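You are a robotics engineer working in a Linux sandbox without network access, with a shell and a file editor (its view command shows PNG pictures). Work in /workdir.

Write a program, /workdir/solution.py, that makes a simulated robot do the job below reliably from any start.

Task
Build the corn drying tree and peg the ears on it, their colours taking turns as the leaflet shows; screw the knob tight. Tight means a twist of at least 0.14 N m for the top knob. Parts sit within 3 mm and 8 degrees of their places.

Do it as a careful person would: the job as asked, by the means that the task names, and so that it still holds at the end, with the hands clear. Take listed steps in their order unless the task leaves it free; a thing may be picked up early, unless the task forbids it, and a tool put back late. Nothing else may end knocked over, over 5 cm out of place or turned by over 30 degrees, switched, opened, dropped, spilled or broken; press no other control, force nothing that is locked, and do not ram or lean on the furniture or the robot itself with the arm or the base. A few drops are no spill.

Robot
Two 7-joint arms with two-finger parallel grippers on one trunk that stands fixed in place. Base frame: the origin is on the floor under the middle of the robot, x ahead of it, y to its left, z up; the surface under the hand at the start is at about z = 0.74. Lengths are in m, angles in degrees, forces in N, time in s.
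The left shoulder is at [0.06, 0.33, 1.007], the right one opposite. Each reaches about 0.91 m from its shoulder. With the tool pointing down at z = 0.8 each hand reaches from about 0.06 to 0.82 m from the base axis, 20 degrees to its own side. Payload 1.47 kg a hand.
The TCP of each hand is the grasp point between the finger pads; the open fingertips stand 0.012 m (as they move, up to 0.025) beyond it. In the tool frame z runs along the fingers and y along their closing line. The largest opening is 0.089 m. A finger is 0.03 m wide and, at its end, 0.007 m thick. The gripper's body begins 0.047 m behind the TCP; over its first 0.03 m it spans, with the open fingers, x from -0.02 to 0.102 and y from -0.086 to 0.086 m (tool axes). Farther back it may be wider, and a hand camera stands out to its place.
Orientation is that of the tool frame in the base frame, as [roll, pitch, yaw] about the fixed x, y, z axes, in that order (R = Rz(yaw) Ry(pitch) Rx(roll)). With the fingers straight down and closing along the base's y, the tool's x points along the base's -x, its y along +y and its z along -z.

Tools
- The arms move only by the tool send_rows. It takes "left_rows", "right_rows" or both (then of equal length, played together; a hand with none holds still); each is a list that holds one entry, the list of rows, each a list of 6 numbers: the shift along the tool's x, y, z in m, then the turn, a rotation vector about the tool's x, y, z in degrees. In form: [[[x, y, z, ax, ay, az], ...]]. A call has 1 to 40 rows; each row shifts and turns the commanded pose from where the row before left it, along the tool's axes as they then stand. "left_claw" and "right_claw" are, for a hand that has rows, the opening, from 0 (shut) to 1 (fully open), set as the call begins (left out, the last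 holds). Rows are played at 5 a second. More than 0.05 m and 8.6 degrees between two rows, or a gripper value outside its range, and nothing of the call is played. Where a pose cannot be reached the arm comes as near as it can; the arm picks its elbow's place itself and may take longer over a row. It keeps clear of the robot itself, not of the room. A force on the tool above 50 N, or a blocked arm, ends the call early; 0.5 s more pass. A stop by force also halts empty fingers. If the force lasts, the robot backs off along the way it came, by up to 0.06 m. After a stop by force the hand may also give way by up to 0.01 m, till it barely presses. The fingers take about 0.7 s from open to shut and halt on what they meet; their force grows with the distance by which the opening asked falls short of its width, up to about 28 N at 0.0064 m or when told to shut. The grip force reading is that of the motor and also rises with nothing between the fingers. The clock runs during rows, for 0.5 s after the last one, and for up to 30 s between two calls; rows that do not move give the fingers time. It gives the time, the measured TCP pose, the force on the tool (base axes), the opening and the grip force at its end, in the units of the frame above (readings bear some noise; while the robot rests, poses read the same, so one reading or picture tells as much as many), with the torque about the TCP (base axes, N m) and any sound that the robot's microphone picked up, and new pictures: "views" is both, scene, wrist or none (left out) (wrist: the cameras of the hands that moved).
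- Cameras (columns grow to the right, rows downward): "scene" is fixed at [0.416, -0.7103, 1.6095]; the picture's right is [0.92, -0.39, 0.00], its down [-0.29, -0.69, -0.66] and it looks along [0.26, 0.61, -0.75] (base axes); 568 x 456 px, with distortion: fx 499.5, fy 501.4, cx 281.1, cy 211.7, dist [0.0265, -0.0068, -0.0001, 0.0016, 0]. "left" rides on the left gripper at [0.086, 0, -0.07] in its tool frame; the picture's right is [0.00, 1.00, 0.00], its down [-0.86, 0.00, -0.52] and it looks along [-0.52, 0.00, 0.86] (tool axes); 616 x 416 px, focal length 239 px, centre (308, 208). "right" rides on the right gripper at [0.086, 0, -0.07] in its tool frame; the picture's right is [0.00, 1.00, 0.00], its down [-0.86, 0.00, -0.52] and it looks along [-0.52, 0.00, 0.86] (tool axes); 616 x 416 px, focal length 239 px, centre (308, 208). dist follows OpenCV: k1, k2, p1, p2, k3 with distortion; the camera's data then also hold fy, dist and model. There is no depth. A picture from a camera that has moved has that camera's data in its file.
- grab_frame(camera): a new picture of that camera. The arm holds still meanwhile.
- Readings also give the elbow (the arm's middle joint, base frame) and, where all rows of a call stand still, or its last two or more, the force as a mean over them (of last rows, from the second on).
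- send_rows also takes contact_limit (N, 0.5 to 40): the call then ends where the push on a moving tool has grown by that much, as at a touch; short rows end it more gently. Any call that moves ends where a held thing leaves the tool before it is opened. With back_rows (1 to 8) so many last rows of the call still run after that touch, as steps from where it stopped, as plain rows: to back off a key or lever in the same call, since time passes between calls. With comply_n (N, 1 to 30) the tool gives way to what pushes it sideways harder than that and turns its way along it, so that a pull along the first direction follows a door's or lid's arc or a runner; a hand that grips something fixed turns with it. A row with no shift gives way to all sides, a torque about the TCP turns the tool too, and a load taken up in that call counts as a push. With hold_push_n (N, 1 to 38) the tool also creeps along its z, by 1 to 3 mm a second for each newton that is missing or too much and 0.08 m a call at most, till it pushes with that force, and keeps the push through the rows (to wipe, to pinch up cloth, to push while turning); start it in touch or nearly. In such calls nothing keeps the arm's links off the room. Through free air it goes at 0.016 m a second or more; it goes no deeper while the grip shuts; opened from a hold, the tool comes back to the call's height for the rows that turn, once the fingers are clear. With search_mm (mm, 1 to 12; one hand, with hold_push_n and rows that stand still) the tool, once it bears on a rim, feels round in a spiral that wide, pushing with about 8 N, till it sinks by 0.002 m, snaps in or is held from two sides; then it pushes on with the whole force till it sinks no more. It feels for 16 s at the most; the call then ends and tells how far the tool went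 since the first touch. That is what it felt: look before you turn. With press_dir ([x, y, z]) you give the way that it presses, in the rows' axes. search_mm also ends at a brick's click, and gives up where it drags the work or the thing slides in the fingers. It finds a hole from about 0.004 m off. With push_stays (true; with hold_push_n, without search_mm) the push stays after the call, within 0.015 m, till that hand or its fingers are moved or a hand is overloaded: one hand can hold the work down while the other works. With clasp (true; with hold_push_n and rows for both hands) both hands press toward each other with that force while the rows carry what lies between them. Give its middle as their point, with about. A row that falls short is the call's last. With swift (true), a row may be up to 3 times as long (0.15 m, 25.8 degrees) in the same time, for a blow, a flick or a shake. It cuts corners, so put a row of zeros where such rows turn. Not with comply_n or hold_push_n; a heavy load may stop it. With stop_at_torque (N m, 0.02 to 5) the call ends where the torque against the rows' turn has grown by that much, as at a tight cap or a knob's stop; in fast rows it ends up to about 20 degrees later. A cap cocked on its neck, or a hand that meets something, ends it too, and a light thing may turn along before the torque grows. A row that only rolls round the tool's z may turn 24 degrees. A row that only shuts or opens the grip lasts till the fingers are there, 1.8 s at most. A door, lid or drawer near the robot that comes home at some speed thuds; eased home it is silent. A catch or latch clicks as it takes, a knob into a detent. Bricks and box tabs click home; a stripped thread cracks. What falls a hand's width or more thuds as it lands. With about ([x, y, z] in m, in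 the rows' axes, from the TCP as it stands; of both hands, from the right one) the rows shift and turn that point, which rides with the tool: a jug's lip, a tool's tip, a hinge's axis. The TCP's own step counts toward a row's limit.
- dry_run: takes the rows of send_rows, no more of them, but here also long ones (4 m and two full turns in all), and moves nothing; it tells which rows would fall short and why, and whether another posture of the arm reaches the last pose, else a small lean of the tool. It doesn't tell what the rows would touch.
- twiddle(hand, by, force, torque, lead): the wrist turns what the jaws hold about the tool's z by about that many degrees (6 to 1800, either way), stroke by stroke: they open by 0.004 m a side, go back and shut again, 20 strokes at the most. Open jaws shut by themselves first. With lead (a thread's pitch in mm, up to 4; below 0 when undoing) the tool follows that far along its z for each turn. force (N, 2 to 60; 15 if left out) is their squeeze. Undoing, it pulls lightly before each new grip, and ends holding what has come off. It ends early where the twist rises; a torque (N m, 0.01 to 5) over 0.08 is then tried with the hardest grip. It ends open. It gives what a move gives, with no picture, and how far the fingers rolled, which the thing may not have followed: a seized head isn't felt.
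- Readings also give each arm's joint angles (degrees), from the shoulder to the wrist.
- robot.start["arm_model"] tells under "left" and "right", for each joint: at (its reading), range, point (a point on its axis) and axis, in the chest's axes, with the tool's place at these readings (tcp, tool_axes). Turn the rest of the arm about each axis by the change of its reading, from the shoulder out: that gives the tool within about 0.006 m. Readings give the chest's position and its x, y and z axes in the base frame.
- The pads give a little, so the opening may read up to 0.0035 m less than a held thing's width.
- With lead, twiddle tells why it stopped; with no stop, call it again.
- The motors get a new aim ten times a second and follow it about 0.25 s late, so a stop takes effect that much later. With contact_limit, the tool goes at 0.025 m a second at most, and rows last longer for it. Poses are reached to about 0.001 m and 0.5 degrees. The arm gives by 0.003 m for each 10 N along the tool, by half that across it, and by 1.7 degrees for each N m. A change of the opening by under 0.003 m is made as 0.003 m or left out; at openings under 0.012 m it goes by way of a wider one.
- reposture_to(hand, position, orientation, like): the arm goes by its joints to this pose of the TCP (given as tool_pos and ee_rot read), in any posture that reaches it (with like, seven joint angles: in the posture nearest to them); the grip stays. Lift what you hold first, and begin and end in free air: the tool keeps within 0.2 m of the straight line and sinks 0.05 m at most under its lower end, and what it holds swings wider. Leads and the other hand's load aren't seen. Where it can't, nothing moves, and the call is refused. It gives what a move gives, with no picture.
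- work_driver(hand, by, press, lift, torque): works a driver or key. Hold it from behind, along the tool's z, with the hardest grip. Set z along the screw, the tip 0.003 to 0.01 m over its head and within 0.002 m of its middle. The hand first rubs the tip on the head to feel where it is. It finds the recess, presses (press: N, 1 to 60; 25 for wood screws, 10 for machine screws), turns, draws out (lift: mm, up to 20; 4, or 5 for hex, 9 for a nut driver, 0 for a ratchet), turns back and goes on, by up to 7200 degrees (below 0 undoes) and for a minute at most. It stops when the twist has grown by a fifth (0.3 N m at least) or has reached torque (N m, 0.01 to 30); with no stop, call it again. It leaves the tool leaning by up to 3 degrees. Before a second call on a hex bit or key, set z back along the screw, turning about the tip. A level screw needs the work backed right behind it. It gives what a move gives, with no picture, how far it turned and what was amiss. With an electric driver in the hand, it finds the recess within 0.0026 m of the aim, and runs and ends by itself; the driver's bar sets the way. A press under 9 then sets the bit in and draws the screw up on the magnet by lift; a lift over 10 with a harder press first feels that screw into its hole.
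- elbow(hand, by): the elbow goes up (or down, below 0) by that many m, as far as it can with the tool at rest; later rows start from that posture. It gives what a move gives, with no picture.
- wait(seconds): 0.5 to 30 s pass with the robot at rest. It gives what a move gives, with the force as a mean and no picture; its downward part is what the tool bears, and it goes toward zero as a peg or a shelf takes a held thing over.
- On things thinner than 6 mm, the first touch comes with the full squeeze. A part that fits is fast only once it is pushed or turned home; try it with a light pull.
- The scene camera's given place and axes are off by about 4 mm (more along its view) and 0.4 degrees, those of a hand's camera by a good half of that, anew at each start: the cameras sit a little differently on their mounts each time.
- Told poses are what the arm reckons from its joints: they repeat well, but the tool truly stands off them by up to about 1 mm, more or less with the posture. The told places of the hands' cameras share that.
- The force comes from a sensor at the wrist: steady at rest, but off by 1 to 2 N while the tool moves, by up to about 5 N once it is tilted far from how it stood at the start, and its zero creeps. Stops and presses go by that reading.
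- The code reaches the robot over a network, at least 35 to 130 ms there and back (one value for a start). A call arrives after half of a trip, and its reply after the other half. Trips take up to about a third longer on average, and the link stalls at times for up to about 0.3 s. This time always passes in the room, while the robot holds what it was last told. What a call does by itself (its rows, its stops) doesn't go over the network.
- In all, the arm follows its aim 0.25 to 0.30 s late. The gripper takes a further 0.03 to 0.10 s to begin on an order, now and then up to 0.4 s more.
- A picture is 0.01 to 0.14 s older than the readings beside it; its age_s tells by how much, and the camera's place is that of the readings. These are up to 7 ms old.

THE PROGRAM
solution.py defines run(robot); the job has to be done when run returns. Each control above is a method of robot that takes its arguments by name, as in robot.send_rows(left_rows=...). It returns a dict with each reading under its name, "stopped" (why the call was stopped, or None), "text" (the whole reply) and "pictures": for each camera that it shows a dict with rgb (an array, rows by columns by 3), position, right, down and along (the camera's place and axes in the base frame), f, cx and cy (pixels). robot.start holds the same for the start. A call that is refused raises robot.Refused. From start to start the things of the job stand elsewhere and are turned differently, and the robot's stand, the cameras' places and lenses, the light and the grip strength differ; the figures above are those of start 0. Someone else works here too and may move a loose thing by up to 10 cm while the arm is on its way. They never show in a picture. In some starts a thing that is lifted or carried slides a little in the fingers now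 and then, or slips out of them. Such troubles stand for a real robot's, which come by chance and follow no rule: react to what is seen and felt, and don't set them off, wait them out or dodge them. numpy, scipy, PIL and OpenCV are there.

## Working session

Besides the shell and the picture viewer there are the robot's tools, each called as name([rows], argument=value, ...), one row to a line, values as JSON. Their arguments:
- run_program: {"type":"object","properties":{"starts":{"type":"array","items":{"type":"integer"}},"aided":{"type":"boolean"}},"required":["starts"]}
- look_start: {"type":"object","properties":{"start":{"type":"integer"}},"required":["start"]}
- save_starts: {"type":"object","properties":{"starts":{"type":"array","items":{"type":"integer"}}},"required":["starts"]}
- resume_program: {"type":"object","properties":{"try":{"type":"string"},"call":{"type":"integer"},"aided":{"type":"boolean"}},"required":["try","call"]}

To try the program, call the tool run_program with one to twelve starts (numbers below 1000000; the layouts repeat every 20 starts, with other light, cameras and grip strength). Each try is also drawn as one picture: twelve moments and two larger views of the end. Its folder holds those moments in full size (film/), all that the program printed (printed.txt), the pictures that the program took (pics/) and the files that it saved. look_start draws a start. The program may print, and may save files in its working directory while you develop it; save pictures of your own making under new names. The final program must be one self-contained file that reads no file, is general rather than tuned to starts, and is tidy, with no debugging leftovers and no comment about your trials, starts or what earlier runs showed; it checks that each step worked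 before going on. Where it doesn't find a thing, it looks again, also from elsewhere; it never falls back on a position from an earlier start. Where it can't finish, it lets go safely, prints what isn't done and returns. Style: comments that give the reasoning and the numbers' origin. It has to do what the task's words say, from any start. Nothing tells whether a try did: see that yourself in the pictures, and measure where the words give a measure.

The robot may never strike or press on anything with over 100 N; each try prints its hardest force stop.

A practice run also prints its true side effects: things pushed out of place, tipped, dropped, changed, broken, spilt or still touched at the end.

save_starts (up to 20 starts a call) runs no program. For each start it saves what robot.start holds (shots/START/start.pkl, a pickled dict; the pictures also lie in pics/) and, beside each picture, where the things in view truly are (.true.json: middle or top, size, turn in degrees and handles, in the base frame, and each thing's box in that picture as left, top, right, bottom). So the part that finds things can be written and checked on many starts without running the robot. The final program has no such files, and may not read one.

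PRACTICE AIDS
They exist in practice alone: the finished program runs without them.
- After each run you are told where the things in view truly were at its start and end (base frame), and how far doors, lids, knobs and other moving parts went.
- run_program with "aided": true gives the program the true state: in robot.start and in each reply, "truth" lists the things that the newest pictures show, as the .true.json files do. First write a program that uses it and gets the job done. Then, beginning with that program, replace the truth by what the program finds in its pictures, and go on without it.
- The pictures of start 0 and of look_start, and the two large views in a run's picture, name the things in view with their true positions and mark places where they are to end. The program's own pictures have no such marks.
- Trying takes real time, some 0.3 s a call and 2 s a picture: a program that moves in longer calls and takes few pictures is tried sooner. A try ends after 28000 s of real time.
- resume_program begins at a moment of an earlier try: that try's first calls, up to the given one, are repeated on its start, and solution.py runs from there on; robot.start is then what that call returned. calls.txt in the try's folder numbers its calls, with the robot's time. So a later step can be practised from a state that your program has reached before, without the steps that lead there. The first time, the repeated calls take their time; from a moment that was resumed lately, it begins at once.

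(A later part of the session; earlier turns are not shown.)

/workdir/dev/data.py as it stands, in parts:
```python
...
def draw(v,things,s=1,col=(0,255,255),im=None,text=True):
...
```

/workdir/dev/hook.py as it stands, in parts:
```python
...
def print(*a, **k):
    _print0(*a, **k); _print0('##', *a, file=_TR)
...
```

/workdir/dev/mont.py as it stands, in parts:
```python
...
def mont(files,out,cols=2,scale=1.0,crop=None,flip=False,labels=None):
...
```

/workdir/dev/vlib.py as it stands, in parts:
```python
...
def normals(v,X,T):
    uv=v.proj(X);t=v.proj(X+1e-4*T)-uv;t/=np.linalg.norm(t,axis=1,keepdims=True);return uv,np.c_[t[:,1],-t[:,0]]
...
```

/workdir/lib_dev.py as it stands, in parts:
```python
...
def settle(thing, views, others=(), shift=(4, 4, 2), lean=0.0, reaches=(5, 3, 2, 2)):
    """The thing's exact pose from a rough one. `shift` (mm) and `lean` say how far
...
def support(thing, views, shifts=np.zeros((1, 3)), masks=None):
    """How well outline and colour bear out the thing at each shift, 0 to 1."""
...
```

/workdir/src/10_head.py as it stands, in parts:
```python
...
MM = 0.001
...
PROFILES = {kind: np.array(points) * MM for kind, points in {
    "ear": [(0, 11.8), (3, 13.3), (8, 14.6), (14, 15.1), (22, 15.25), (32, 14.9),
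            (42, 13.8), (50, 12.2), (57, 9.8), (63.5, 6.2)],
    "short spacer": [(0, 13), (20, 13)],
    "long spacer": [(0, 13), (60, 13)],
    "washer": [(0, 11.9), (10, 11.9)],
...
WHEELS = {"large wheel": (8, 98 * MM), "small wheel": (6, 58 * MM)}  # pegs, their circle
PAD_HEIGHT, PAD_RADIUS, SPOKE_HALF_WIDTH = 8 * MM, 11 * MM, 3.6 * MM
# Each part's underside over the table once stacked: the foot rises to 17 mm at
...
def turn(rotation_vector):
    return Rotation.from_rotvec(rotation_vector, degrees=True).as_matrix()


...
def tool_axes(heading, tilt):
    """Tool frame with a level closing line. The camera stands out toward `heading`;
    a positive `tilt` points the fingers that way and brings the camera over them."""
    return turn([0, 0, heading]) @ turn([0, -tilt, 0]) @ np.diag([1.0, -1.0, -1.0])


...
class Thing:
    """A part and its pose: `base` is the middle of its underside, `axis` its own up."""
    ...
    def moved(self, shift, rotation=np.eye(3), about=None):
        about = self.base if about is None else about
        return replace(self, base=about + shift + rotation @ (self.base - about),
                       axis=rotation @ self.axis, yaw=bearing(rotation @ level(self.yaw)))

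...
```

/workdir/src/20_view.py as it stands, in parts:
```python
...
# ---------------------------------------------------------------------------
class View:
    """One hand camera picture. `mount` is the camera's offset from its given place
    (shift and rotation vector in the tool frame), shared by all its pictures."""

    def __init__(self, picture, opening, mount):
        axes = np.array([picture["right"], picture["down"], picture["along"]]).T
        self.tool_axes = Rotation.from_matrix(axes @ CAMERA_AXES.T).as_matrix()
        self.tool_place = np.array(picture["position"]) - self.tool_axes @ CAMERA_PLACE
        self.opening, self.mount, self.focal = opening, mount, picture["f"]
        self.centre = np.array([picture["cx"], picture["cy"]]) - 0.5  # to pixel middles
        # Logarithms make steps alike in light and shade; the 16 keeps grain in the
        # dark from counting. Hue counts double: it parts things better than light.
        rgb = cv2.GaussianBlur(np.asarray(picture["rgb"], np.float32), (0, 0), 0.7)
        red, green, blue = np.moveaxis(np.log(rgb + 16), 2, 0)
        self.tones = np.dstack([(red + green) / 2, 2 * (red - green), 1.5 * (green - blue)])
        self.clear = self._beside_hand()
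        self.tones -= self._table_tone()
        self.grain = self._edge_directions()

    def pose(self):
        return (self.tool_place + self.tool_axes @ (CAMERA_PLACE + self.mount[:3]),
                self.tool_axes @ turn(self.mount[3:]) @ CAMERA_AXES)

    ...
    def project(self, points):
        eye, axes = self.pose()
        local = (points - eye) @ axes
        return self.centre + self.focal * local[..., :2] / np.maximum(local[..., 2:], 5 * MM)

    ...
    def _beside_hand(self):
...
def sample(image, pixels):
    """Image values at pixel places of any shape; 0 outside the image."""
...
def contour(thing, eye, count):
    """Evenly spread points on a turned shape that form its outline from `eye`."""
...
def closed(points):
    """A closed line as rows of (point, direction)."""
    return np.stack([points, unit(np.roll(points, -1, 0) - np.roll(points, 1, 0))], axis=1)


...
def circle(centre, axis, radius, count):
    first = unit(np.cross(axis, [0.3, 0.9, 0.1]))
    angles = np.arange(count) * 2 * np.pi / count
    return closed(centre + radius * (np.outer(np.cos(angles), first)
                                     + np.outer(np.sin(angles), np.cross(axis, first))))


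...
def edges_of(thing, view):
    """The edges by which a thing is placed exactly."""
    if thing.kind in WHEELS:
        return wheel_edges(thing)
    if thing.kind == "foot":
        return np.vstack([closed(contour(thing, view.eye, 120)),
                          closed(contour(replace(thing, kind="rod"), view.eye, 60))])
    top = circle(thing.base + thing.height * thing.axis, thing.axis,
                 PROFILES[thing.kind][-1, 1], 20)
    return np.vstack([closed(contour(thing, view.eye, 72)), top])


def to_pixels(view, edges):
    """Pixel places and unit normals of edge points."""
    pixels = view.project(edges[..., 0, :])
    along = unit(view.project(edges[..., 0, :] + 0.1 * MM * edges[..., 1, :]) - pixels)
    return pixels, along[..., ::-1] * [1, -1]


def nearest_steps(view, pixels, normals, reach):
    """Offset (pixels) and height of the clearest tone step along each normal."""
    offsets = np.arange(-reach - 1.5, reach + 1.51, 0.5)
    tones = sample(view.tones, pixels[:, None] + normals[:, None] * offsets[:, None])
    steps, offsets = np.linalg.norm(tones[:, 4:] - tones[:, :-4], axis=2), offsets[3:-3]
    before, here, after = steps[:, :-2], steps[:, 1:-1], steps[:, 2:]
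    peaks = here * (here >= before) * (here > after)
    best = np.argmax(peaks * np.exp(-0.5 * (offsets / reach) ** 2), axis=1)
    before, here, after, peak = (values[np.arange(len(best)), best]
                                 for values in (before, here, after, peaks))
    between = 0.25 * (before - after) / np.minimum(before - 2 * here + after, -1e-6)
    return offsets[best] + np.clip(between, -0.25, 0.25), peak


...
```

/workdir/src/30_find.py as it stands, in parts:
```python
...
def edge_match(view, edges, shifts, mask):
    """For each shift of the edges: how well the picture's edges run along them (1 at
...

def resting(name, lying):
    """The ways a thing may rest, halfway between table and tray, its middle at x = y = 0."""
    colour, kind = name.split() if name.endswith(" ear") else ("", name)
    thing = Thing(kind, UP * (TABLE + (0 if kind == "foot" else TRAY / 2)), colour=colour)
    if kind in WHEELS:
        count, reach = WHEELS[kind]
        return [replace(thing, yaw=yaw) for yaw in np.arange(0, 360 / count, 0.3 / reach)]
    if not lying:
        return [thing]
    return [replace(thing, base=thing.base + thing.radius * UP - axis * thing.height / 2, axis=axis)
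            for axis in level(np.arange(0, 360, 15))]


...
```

View /workdir/v/a.png

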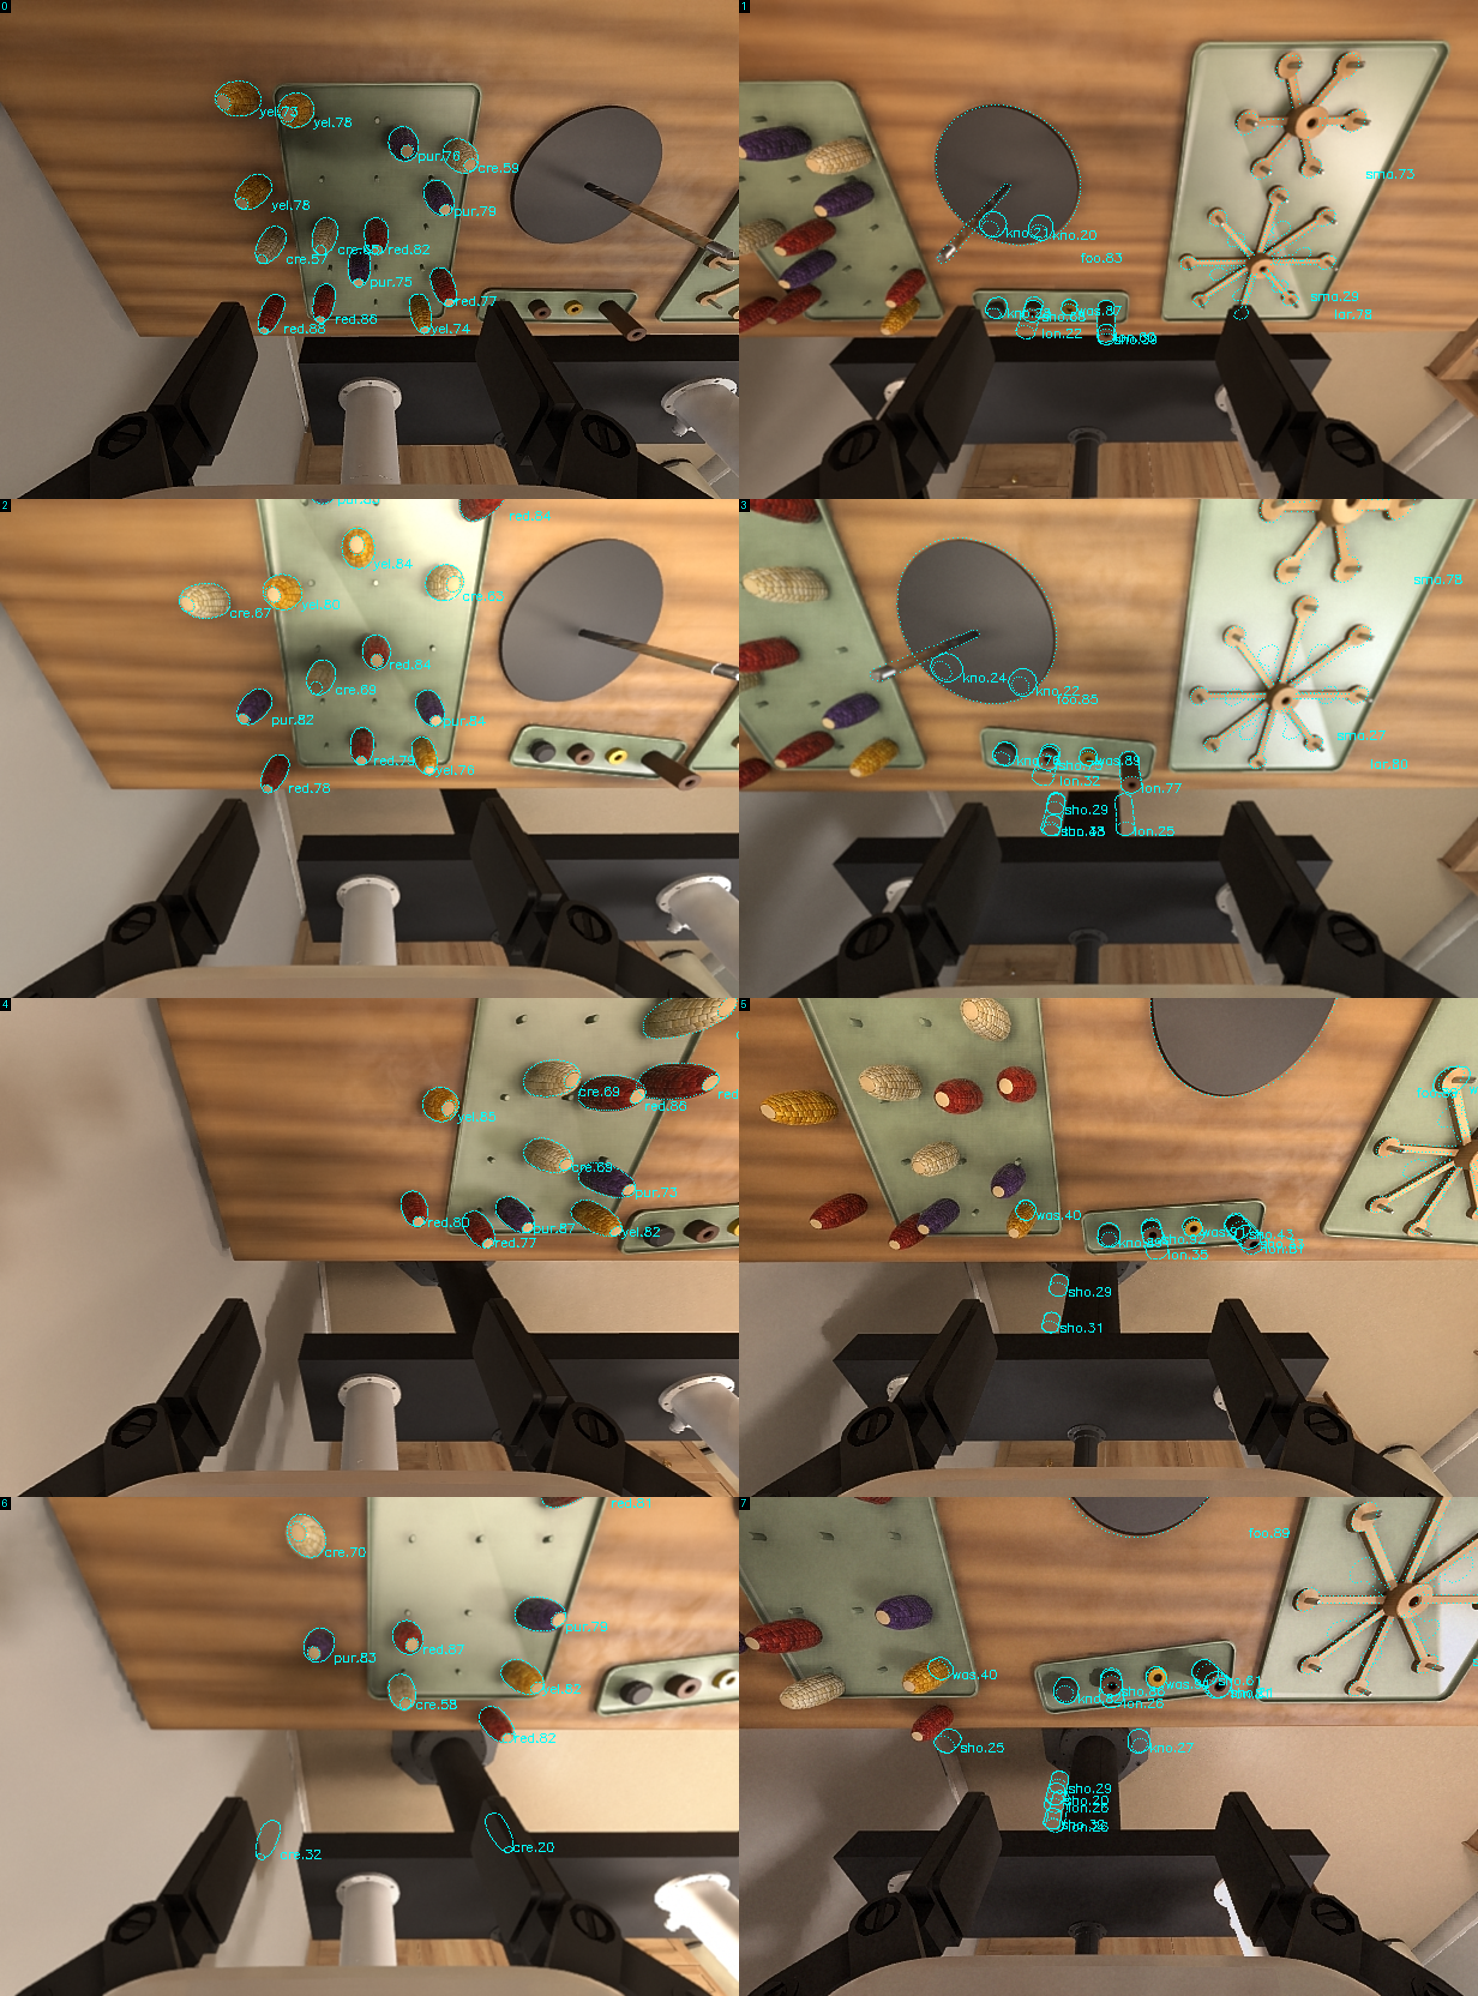

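```bash
cd /workdir && cat dev/e4.py | head -120; python3 -c "
import pickle
l=pickle.load(open('runs/005_start0/log.pkl','rb'));print(type(l),len(l));e=l[3];print(type(e), e.keys() if hasattr(e,'keys') else [type(x) for x in e])"; grep -n "LOG" dev/xlib.py
```

```text
def fine(A,p,**kw):
    A.go(p,views='wrist',**kw)
    P=A.rep['pictures'][A.side];Rc=np.array([P['right'],P['down'],P['along']]).T@CAMR.T; pc=P['position']-Rc@CAMP
    A.b=pc-A.p;A.cp=pc;A.cR=A.R.copy();A.go(p,settle=0)
def tr(A,*names):
    for t in A.rep.get('truth') or []:
        if any(n in t['name'] for n in names) and ('ear' not in t['name'] or t['centre'][1]<0.05):print('      ',t['name'],t['centre'],t['yaw'],t['tilt'],t['foot_top_z'])
def touch(A,z,lim=3,**kw):
    A.go([*A.cp[:2],z],step=0.005,contact_limit=lim,**kw)
    if A.rep['stopped']:A.cp[2]=A.p[2]+A.b[2]
    print('   z',A.p+A.b,A.T)
def main(robot):
    L=Arm(robot,'left');R=Arm(robot,'right')
    L.go([0.45,0.40,1.05],-170,0)
    rod=np.array([0.6154,-0.0984])
    def put(xy,ztip,h,t,h2,zend,claw,name):
        dz=0.0246*np.cos(np.radians(t))+0.015*np.sin(np.radians(t));z=0.744+ztip+dz
        R.go([*R.cp[:2],0.99]);R.go([*xy,0.99],h,t,claw=claw);print(R.q)
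        fine(R,[*xy,z+0.04]);R.go([*xy,z],step=0.01);R.grip(0,2,views='wrist')
        R.go([*xy,0.99],settle=3,tag='weigh');R.go([*rod,0.99],h2);print(R.q)
        fine(R,[*rod,0.914+ztip+dz+0.008]);touch(R,zend,views='wrist')
        if name=='knob':return
        R.grip(claw,2);R.go([*rod,0.99],step=0.02,views='wrist');tr(R,name,'foot')
    put([0.4473,-0.0643],0.002,-20,38,20,0.81,0.45,'short')
    put([0.5379,-0.357],0.010,45,38,45,0.803,0.5,'large')
    R.go([0.5,-0.35,1.0],45,0)
    def ear(xy,z0,peg,zp,h,h2,push):
        L.go([*L.cp[:2],0.99]);L.go([*xy,0.99],h,0,claw=0.5);fine(L,[*xy,z0+0.09]);L.go([*xy,z0+0.038],step=0.015);L.grip(0,2,views='wrist')
        L.go([*xy,0.99],settle=3,tag='weigh');L.go([*peg,0.99],h2);print(L.q);fine(L,[*peg,zp+0.038+0.03]);touch(L,zp+0.038-0.002,views='wrist');tr(L,'ear','wheel')
        if push:touch(L,zp+0.038-0.004,push,views='wrist');tr(L,'ear','wheel','foot')
        L.grip(0.48,2);L.go([*peg,0.95],step=0.02,views='wrist');tr(L,'ear','wheel','foot')
    pg=lambda a,r=0.098:rod+r*np.array([np.cos(np.radians(a-0.9)),np.sin(np.radians(a-0.9))])
    ear([0.462,0.1272],0.744,pg(135),0.776,-120,-90,0)
    ear([0.595,0.1543],0.744,pg(90)+[0,0.0015],0.776,-90,0,6)
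    L.go([*L.cp[:2],0.99]);L.go([0.5,0.35,1.0])
    put([0.4445,-0.1767],0.046,0,0,20,0.866,0.45,'long')
    put([0.7198,-0.36],0.010,0,0,30,0.885,0.5,'small')
    put([0.4457,-0.1203],0.002,0,0,30,0.903,0.42,'washer')
    put([0.449,-0.0074],0.008,0,0,30,0.915,0.48,'knob')
    for k in range(3):
        R.take(robot.twiddle(hand='right',by=720,lead=1.25,torque=0.2));R.sync();R.say('twiddle');print(R.q,R.T)
        R.grip(0.48,1,views='wrist');tr(R,'wheel','foot')
    R.go([*rod,0.99],step=0.02,views='both');tr(R,'wheel','foot','ear')
<class 'list'> 43
<class 'dict'> dict_keys(['side', 'tag', 'cp', 'cR', 'p', 'R', 'w', 'pic', 'truth'])
7:LOG=[]
35:            LOG.append(dict(side=s.side,tag=tag,cp=s.cp,cR=s.cR,p=s.p,R=s.R,w=s.w,pic=P,truth=rep.get('truth')))
55:    finally: pickle.dump(LOG,open('log.pkl','wb'))
```

```bash
cd /workdir && cat > dev/t3.py <<'EOF'
from data import *
log=pickle.load(open('runs/005_start0/log.pkl','rb'))
M={'right':np.array([-0.23e-3,1.61e-3,3.87e-3,-0.04,-0.13,0.05]),'left':np.array([-2.92e-3,2.3e-3,-0.25e-3,0.01,-0.26,0.04])}
V=[]
for i,e in enumerate(log):
    v=View(e['pic'],e['w'],M[e['side']]);v.rgb=np.array(e['pic']['rgb']);V.append(v)
if __name__=='__main__':
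    for i,(v,e) in enumerate(zip(V,log)): print(i,e['side'][0],v.tool_place*1000,round(e['w']*1000,1),end=' | ')
    mont([v.rgb for v in V],'v/a.png',7,0.45)
EOF
python3 dev/t3.py
```

```text
0 r [446.212 -64.25  814.219] 40.0 | 1 r [447.154 -64.644 775.095] 25.1 | 2 r [615.492 -98.824 953.517] 25.1 | 3 r [616.539 -98.106 810.513] 25.1 | 4 r [615.731 -97.804 990.443] 40.5 | 5 r [ 538.716 -356.558  822.114] 44.3 | 6 r [ 538.008 -356.551  783.04 ] 30.8 | 7 r [616.059 -97.237 961.462] 30.8 | 8 r [616.376 -97.707 819.754] 30.8 | 9 r [616.275 -99.039 990.76 ] 44.3 | 10 l [462.795 126.889 834.509] 44.3 | 11 l [461.707 126.905 782.133] 30.0 | 12 l [547.228 -28.375 844.032] 30.0 | 13 l [547.818 -28.071 818.835] 30.0 | 14 l [547.117 -27.578 950.327] 43.2 | 15 l [595.081 154.95  833.961] 43.2 | 16 l [594.496 154.    781.958] 30.5 | 17 l [616.507   1.347 844.551] 30.0 | 18 l [617.517   1.021 812.339] 30.0 | 19 l [617.894   0.697 811.452] 30.0 | 20 l [617.602   0.913 950.343] 43.2 | 21 r [ 444.81  -177.408  855.088] 40.5 | 22 r [ 444.534 -176.679  814.559] 25.9 | 23 r [616.    -98.572 993.166] 25.9 | 24 r [615.233 -98.327 928.71 ] 25.9 | 25 r [614.829 -97.68  990.195] 40.0 | 26 r [ 718.736 -359.368  818.344] 44.8 | 27 r [ 719.83  -360.758  778.621] 32.1 | 28 r [614.878 -98.154 955.434] 32.1 | 29 r [615.808 -98.439 898.293] 32.1 | 30 r [615.344 -98.473 990.009] 44.0 | 31 r [ 446.195 -120.835  809.906] 37.3 | 32 r [ 446.048 -119.971  770.943] 24.0 | 33 r [615.004 -98.048 950.184] 24.0 | 34 r [615.837 -98.131 916.147] 24.0 | 35 r [615.757 -97.718 990.117] 36.7 | 36 r [448.62   -6.588 816.319] 42.9 | 37 r [449.4    -6.996 776.643] 30.0 | 38 r [615.675 -98.838 955.188] 30.0 | 39 r [616.234 -98.196 939.762] 30.0 | 40 r [615.581 -98.378 938.306] 42.1 | 41 r [615.738 -98.31  935.901] 42.1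 | 42 r [615.174 -98.16  933.984] 42.1 | 
```

View /workdir/v/a.png

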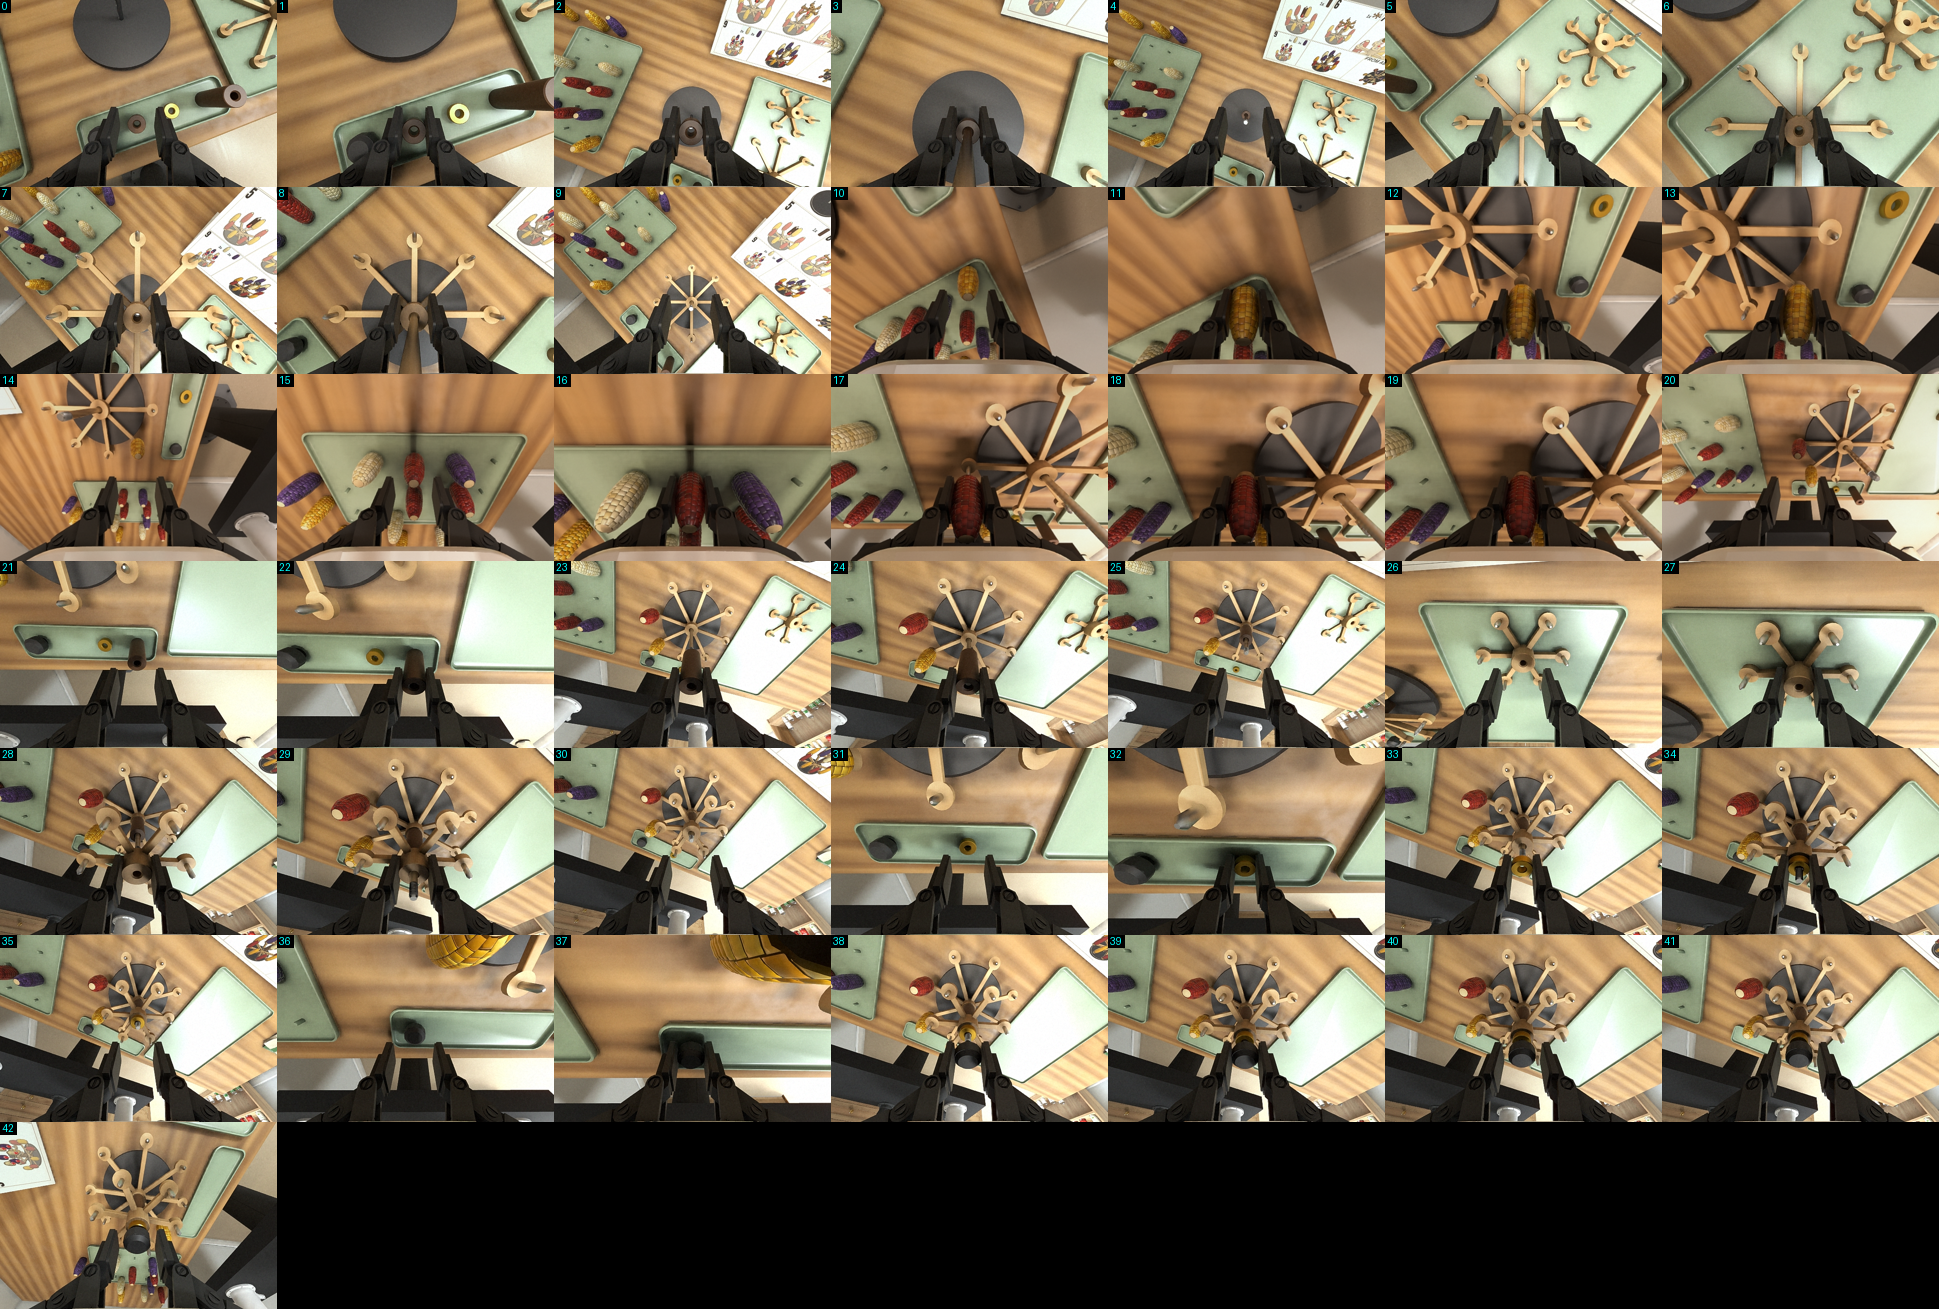

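```bash
cd /workdir && python3 - <<'EOF'
s=open('src/20_view.py').read()
old=s[s.index("    top = circle(thing.base + thing.height"):s.index("def to_pixels")]
new='''    top = thing.base + thing.height * thing.axis
    pieces = [closed(contour(thing, view.eye, 72))]
    if (view.eye - top) @ thing.axis > 0:
        pieces.append(circle(top, thing.axis, PROFILES[thing.kind][-1, 1], 20))
        if thing.kind not in ("ear", "knob"):
            pieces.append(circle(top, thing.axis, BORE_RADIUS, 20))
    return np.vstack(pieces)


'''
s=s.replace(old,new);open('src/20_view.py','w').write(s)
s=open('src/10_head.py').read()
s=s.replace("PAD_HEIGHT, PAD_RADIUS, SPOKE","BORE_RADIUS = 4.7 * MM\nPAD_HEIGHT, PAD_RADIUS, SPOKE",1);open('src/10_head.py','w').write(s)
EOF
cat > dev/t4.py <<'EOF'
from t3 import *
P=lambda *a:np.array(a)
cases=[('short spacer','',P(0.4473,-0.0643,.744),0,1,2),('large wheel','',P(0.5379,-0.357,.744),5,6,7),('ear','yellow',P(0.462,0.1272,.744),10,11,12),('ear','red',P(0.595,0.1543,.744),15,16,17),
('long spacer','',P(0.4445,-0.1767,.744),21,22,23),('small wheel','',P(0.7198,-0.36,.744),26,27,28),('washer','',P(0.4457,-0.1203,.744),31,32,33),('knob','',P(0.449,-0.0074,.744),36,37,38)]
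def crop(v,t,R=70,s=3):
    im=draw(v,[t],s,text=False);m=cv2.resize(v.clear,None,fx=s,fy=s,interpolation=cv2.INTER_NEAREST)<0.5;im=(255*(im/255)**0.7).astype(np.uint8);im[m,2]=np.minimum(im[m,2].astype(int)+50,255)
    c=(v.project(t.middle)*s).astype(int);im=np.pad(im,((600,600),(600,600),(0,0)));return im[c[1]+600-R*s:c[1]+600+R*s,c[0]+600-50*s:c[0]+600+50*s]
ims=[]
for k,c,b,i,j,l in cases:
    t=Thing(k,b,yaw=-91,colour=c);t0=time.time()
    f=settle(t.moved(P(.002,-.001,0)),[V[i]],shift=(3,3,2));print(k,'hover',(f.base-b)*1e3,f.score,support(f,[V[i]]));ims.append(crop(V[i],f))
    f=settle(f,[V[i],V[j]],shift=(2,2,2));print('   both',(f.base-b)*1e3,f.score)
    for n in (j,l):
        Rm=V[n].tool_axes@V[j].tool_axes.T;h=t.moved(V[n].tool_place-V[j].tool_place,Rm,V[j].tool_place)
        f=settle(h,[V[n]],shift=(3,3,3),lean=4);print('   hand',(f.base-h.base)@V[n].tool_axes*1e3,np.degrees(f.axis[:2]),round(f.score,2),support(f,[V[n]]),round(time.time()-t0,1));ims.append(crop(V[n],f))
mont(ims,'v/a.png',6,1)
EOF
python3 dev/t4.py
```

```text
short spacer hover [-0.166  0.438 -1.463] 0.9107142857142857 [0.905]
   both [-0.562  0.382 -2.859] 0.7789473684210526
   hand [-4.637  0.367  1.752] [ 4.525 -1.315] 0.84 [0.76] 0.3
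   hand [-0.229  0.473 -0.898] [-0.328  0.407] 0.9 [0.577] 0.4
large wheel hover [0.025 0.262 0.302] 0.9135338345864662 [0.82]
   both [-0.059  0.316  0.201] 0.9278557114228457
   hand [ 0.232 -0.302 -0.013] [ 0.067 -0.079] 0.94 [0.692] 0.2
   hand [-1.916 -0.35   3.204] [-1.079 -1.377] 0.91 [0.651] 0.3
ear hover [-0.146 -1.045  1.479] 0.9456521739130435 [0.899]
   both [ 0.285  0.154 -0.278] 0.8
   hand [-0.74   0.704  0.504] [ 0.54  -0.504] 0.76 [0.605] 0.1
   hand [-0.12   0.063  0.504] [-0.205  0.436] 0.78 [0.431] 0.3
ear hover [ 0.019  0.349 -0.846] 0.967391304347826 [0.887]
   both [-0.102  0.089 -0.375] 0.8289473684210527
   hand [-1.127 -0.277  0.769] [-0.72  -0.152] 0.77 [0.684] 0.2
   hand [-1.471 -0.714 -1.654] [ 2.891 -0.39 ] 0.58 [0.304] 0.3
long spacer hover [-1.866 -0.215 -2.826] 0.9553571428571429 [0.862]
   both [-1.809 -0.162 -2.3  ] 0.8608247422680413
   hand [-1.837  0.177  1.339] [0.713 0.247] 0.92 [0.714] 0.2
   hand [-2.142  0.259  1.719] [0.06  0.627] 0.84 [0.677] 0.3
small wheel hover [ 0.141 -0.229  0.097] 0.9230769230769231 [0.795]
   both [ 0.093 -0.544  0.004] 0.8924731182795699
   hand [ 0.104  0.764 -0.053] [0.049 0.113] 0.92 [0.705] 0.1
   hand [0.    0.735 0.308] [0.347 0.148] 0.78 [0.278] 0.2
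washer hover [-2.997  0.229 -4.991] 0.9017857142857143 [0.761]
   both [-2.021  0.346 -2.442] 0.6951871657754011
   hand [-2.495 -0.467  2.668] [-1.288 -0.72 ] 0.87 [0.412] 0.1
   hand [-2.951 -0.664  2.636] [-1.55  -1.528] 0.82 [0.355] 0.2
knob hover [-2.325 -0.021 -3.646] 0.8152173913043478 [0.741]
   both [-2.105  0.075 -2.545] 0.8089171974522293
   hand [-4.889 -0.228  4.155] [1.886 0.56 ] 0.85 [0.169] 0.1
   hand [-5.052 -0.557  4.306] [2.034 0.864] 0.79 [0.547] 0.2
```

View /workdir/v/a.png

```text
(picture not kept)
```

```bash
cd /workdir && python3 - <<'EOF'
s=open('src/20_view.py').read()
old=s[s.index("        # Logarithms make steps"):s.index("        self.clear = self._beside_hand()")]
new='''        # Logarithms make tones alike in light and shade; the 16 keeps grain in the
        # dark from counting.
        self.light = cv2.GaussianBlur(np.asarray(picture["rgb"], np.float32), (0, 0), 0.7) + 16
        self.tones = np.log(self.light) @ TO_TONES
'''
s=s.replace(old,new)
s=s.replace('''    tones = sample(view.tones, pixels[:, None] + normals[:, None] * offsets[:, None])
''','''    light = sample(view.light, pixels[:, None] + normals[:, None] * offsets[:, None]) + 1
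    # Ratios to the mean stand in for the logarithm, which draws a step to its dark side.
    tones = light / light.mean(axis=1, keepdims=True) @ TO_TONES
''')
s=s.replace('''class View:''','''# From red, green and blue. Hue is stressed: it parts things better than light does.
TO_TONES = np.array([[0.5, 2, 0], [0.5, -2, 1.5], [0, 0, -1.5]], np.float32)


class View:''')
s=s.replace('''            pieces.append(circle(top, thing.axis, BORE_RADIUS, 20))''','''            pieces.append(circle(top - MM * thing.axis, thing.axis, BORE_RADIUS, 16))''')
open('src/20_view.py','w').write(s)
s=open('src/10_head.py').read()
s=s.replace("BORE_RADIUS = 4.7 * MM","BORE_RADIUS = 4.5 * MM         # under a chamfer 1 mm deep");open('src/10_head.py','w').write(s)
s=open('src/30_find.py').read()
s=s.replace('''def resting(name''','''def follow(thing, view):
    """Where a thing has got to between the pads, along which it may slide and swivel."""
    steps = np.arange(-12, 24, 1.0) * MM
    shifts = np.array([(x, 0, z) for x in steps[:25] for z in steps]) @ view.tool_axes.T
    poses = []
    for swivel in np.arange(-30, 31, 2.5):
        turned = thing.moved(np.zeros(3), turn(swivel * view.tool_axes[:, 1]), thing.middle)
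        match, seen = edge_match(view, edges_of(turned, view), shifts, view.clear)
        # Of equal matches, the one nearest to the last known pose is taken.
        scores = match / np.maximum(seen, 0.6) - 5 * np.linalg.norm(shifts, axis=1) - abs(swivel) / 400
        poses.append(replace(turned.moved(shifts[np.argmax(scores)]), score=scores.max()))
    best = max(poses, key=lambda pose: pose.score)
    return settle(best, [view], shift=(1.5, 1.5, 1.5), lean=3, reaches=(3, 2, 2))


def resting(name''');open('src/30_find.py','w').write(s)
s=open('dev/t4.py').read()
s=s.replace("f=settle(h,[V[n]],shift=(3,3,3),lean=4)","f=follow(h,V[n])");open('dev/t4.py','w').write(s)
EOF
python3 dev/t4.py
```

```text
short spacer hover [-0.145  0.389 -1.026] 0.9351851851851852 [0.905]
   both [-0.422  0.311 -2.123] 0.856353591160221
   hand [-4.788  0.485  1.798] [ 4.679 -1.072] 0.9 [0.758] 0.5
   hand [-6.286  0.207  0.42 ] [6.718 2.265] 0.94 [0.631] 0.8
large wheel hover [0.055 0.276 0.288] 0.9172932330827067 [0.82]
   both [-0.035  0.322  0.171] 0.9338677354709419
   hand [ 0.204 -0.305  0.05 ] [ 0.045 -0.078] 0.93 [0.692] 1.1
   hand [-1.928 -0.331  3.203] [-1.104 -1.33 ] 0.91 [0.651] 2.2
ear hover [ 0.071 -0.689  1.208] 0.9456521739130435 [0.9]
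   both [ 0.606  0.393 -0.516] 0.8675496688741722
   hand [-1.13  -0.072  1.072] [0.282 0.39 ] 0.66 [0.681] 0.4
   hand [-0.112  0.233 -0.062] [-0.114 -0.376] 0.74 [0.418] 0.7
ear hover [-0.013  0.098 -0.587] 0.9565217391304348 [0.887]
   both [-0.099  0.009 -0.328] 0.8223684210526315
   hand [-1.355 -0.313  1.386] [-0.675  0.682] 0.66 [0.701] 0.3
   hand [-2.471  0.296 -3.248] [-4.289  0.094] 0.76 [0.496] 0.7
long spacer hover [-1.328 -0.231 -1.862] 0.9722222222222222 [0.856]
   both [-1.071 -0.167 -1.069] 0.9508196721311475
   hand [-1.508  0.277  1.279] [-0.068  0.44 ] 0.97 [0.72] 0.4
   hand [-1.761  0.239  1.363] [-0.236  0.531] 0.99 [0.68] 0.7
small wheel hover [ 0.056 -0.238  0.033] 0.9294871794871795 [0.795]
   both [ 0.046 -0.556 -0.016] 0.921146953405018
   hand [0.041 0.765 0.002] [0.014 0.073] 0.93 [0.704] 0.6
   hand [-1.521 -0.698  4.223] [5.308 0.202] 0.54 [0.185] 1.1
washer hover [-1.572  0.201 -2.599] 0.9166666666666666 [0.744]
   both [-1.092  0.26  -1.259] 0.8100558659217877
   hand [-1.512 -0.482  1.435] [-2.6    0.201] 0.9 [0.409] 0.4
   hand [-1.249 -0.631  0.981] [-2.221 -1.825] 0.86 [0.369] 0.7
knob hover [-1.953 -0.032 -2.787] 0.8478260869565217 [0.733]
   both [-1.812  0.036 -2.157] 0.8205128205128205
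   hand [-5.395 -0.299  4.237] [2.763 0.268] 0.9 [0.166] 0.4
   hand [-4.942 -0.524  4.066] [2.113 0.798] 0.87 [0.544] 0.7
```

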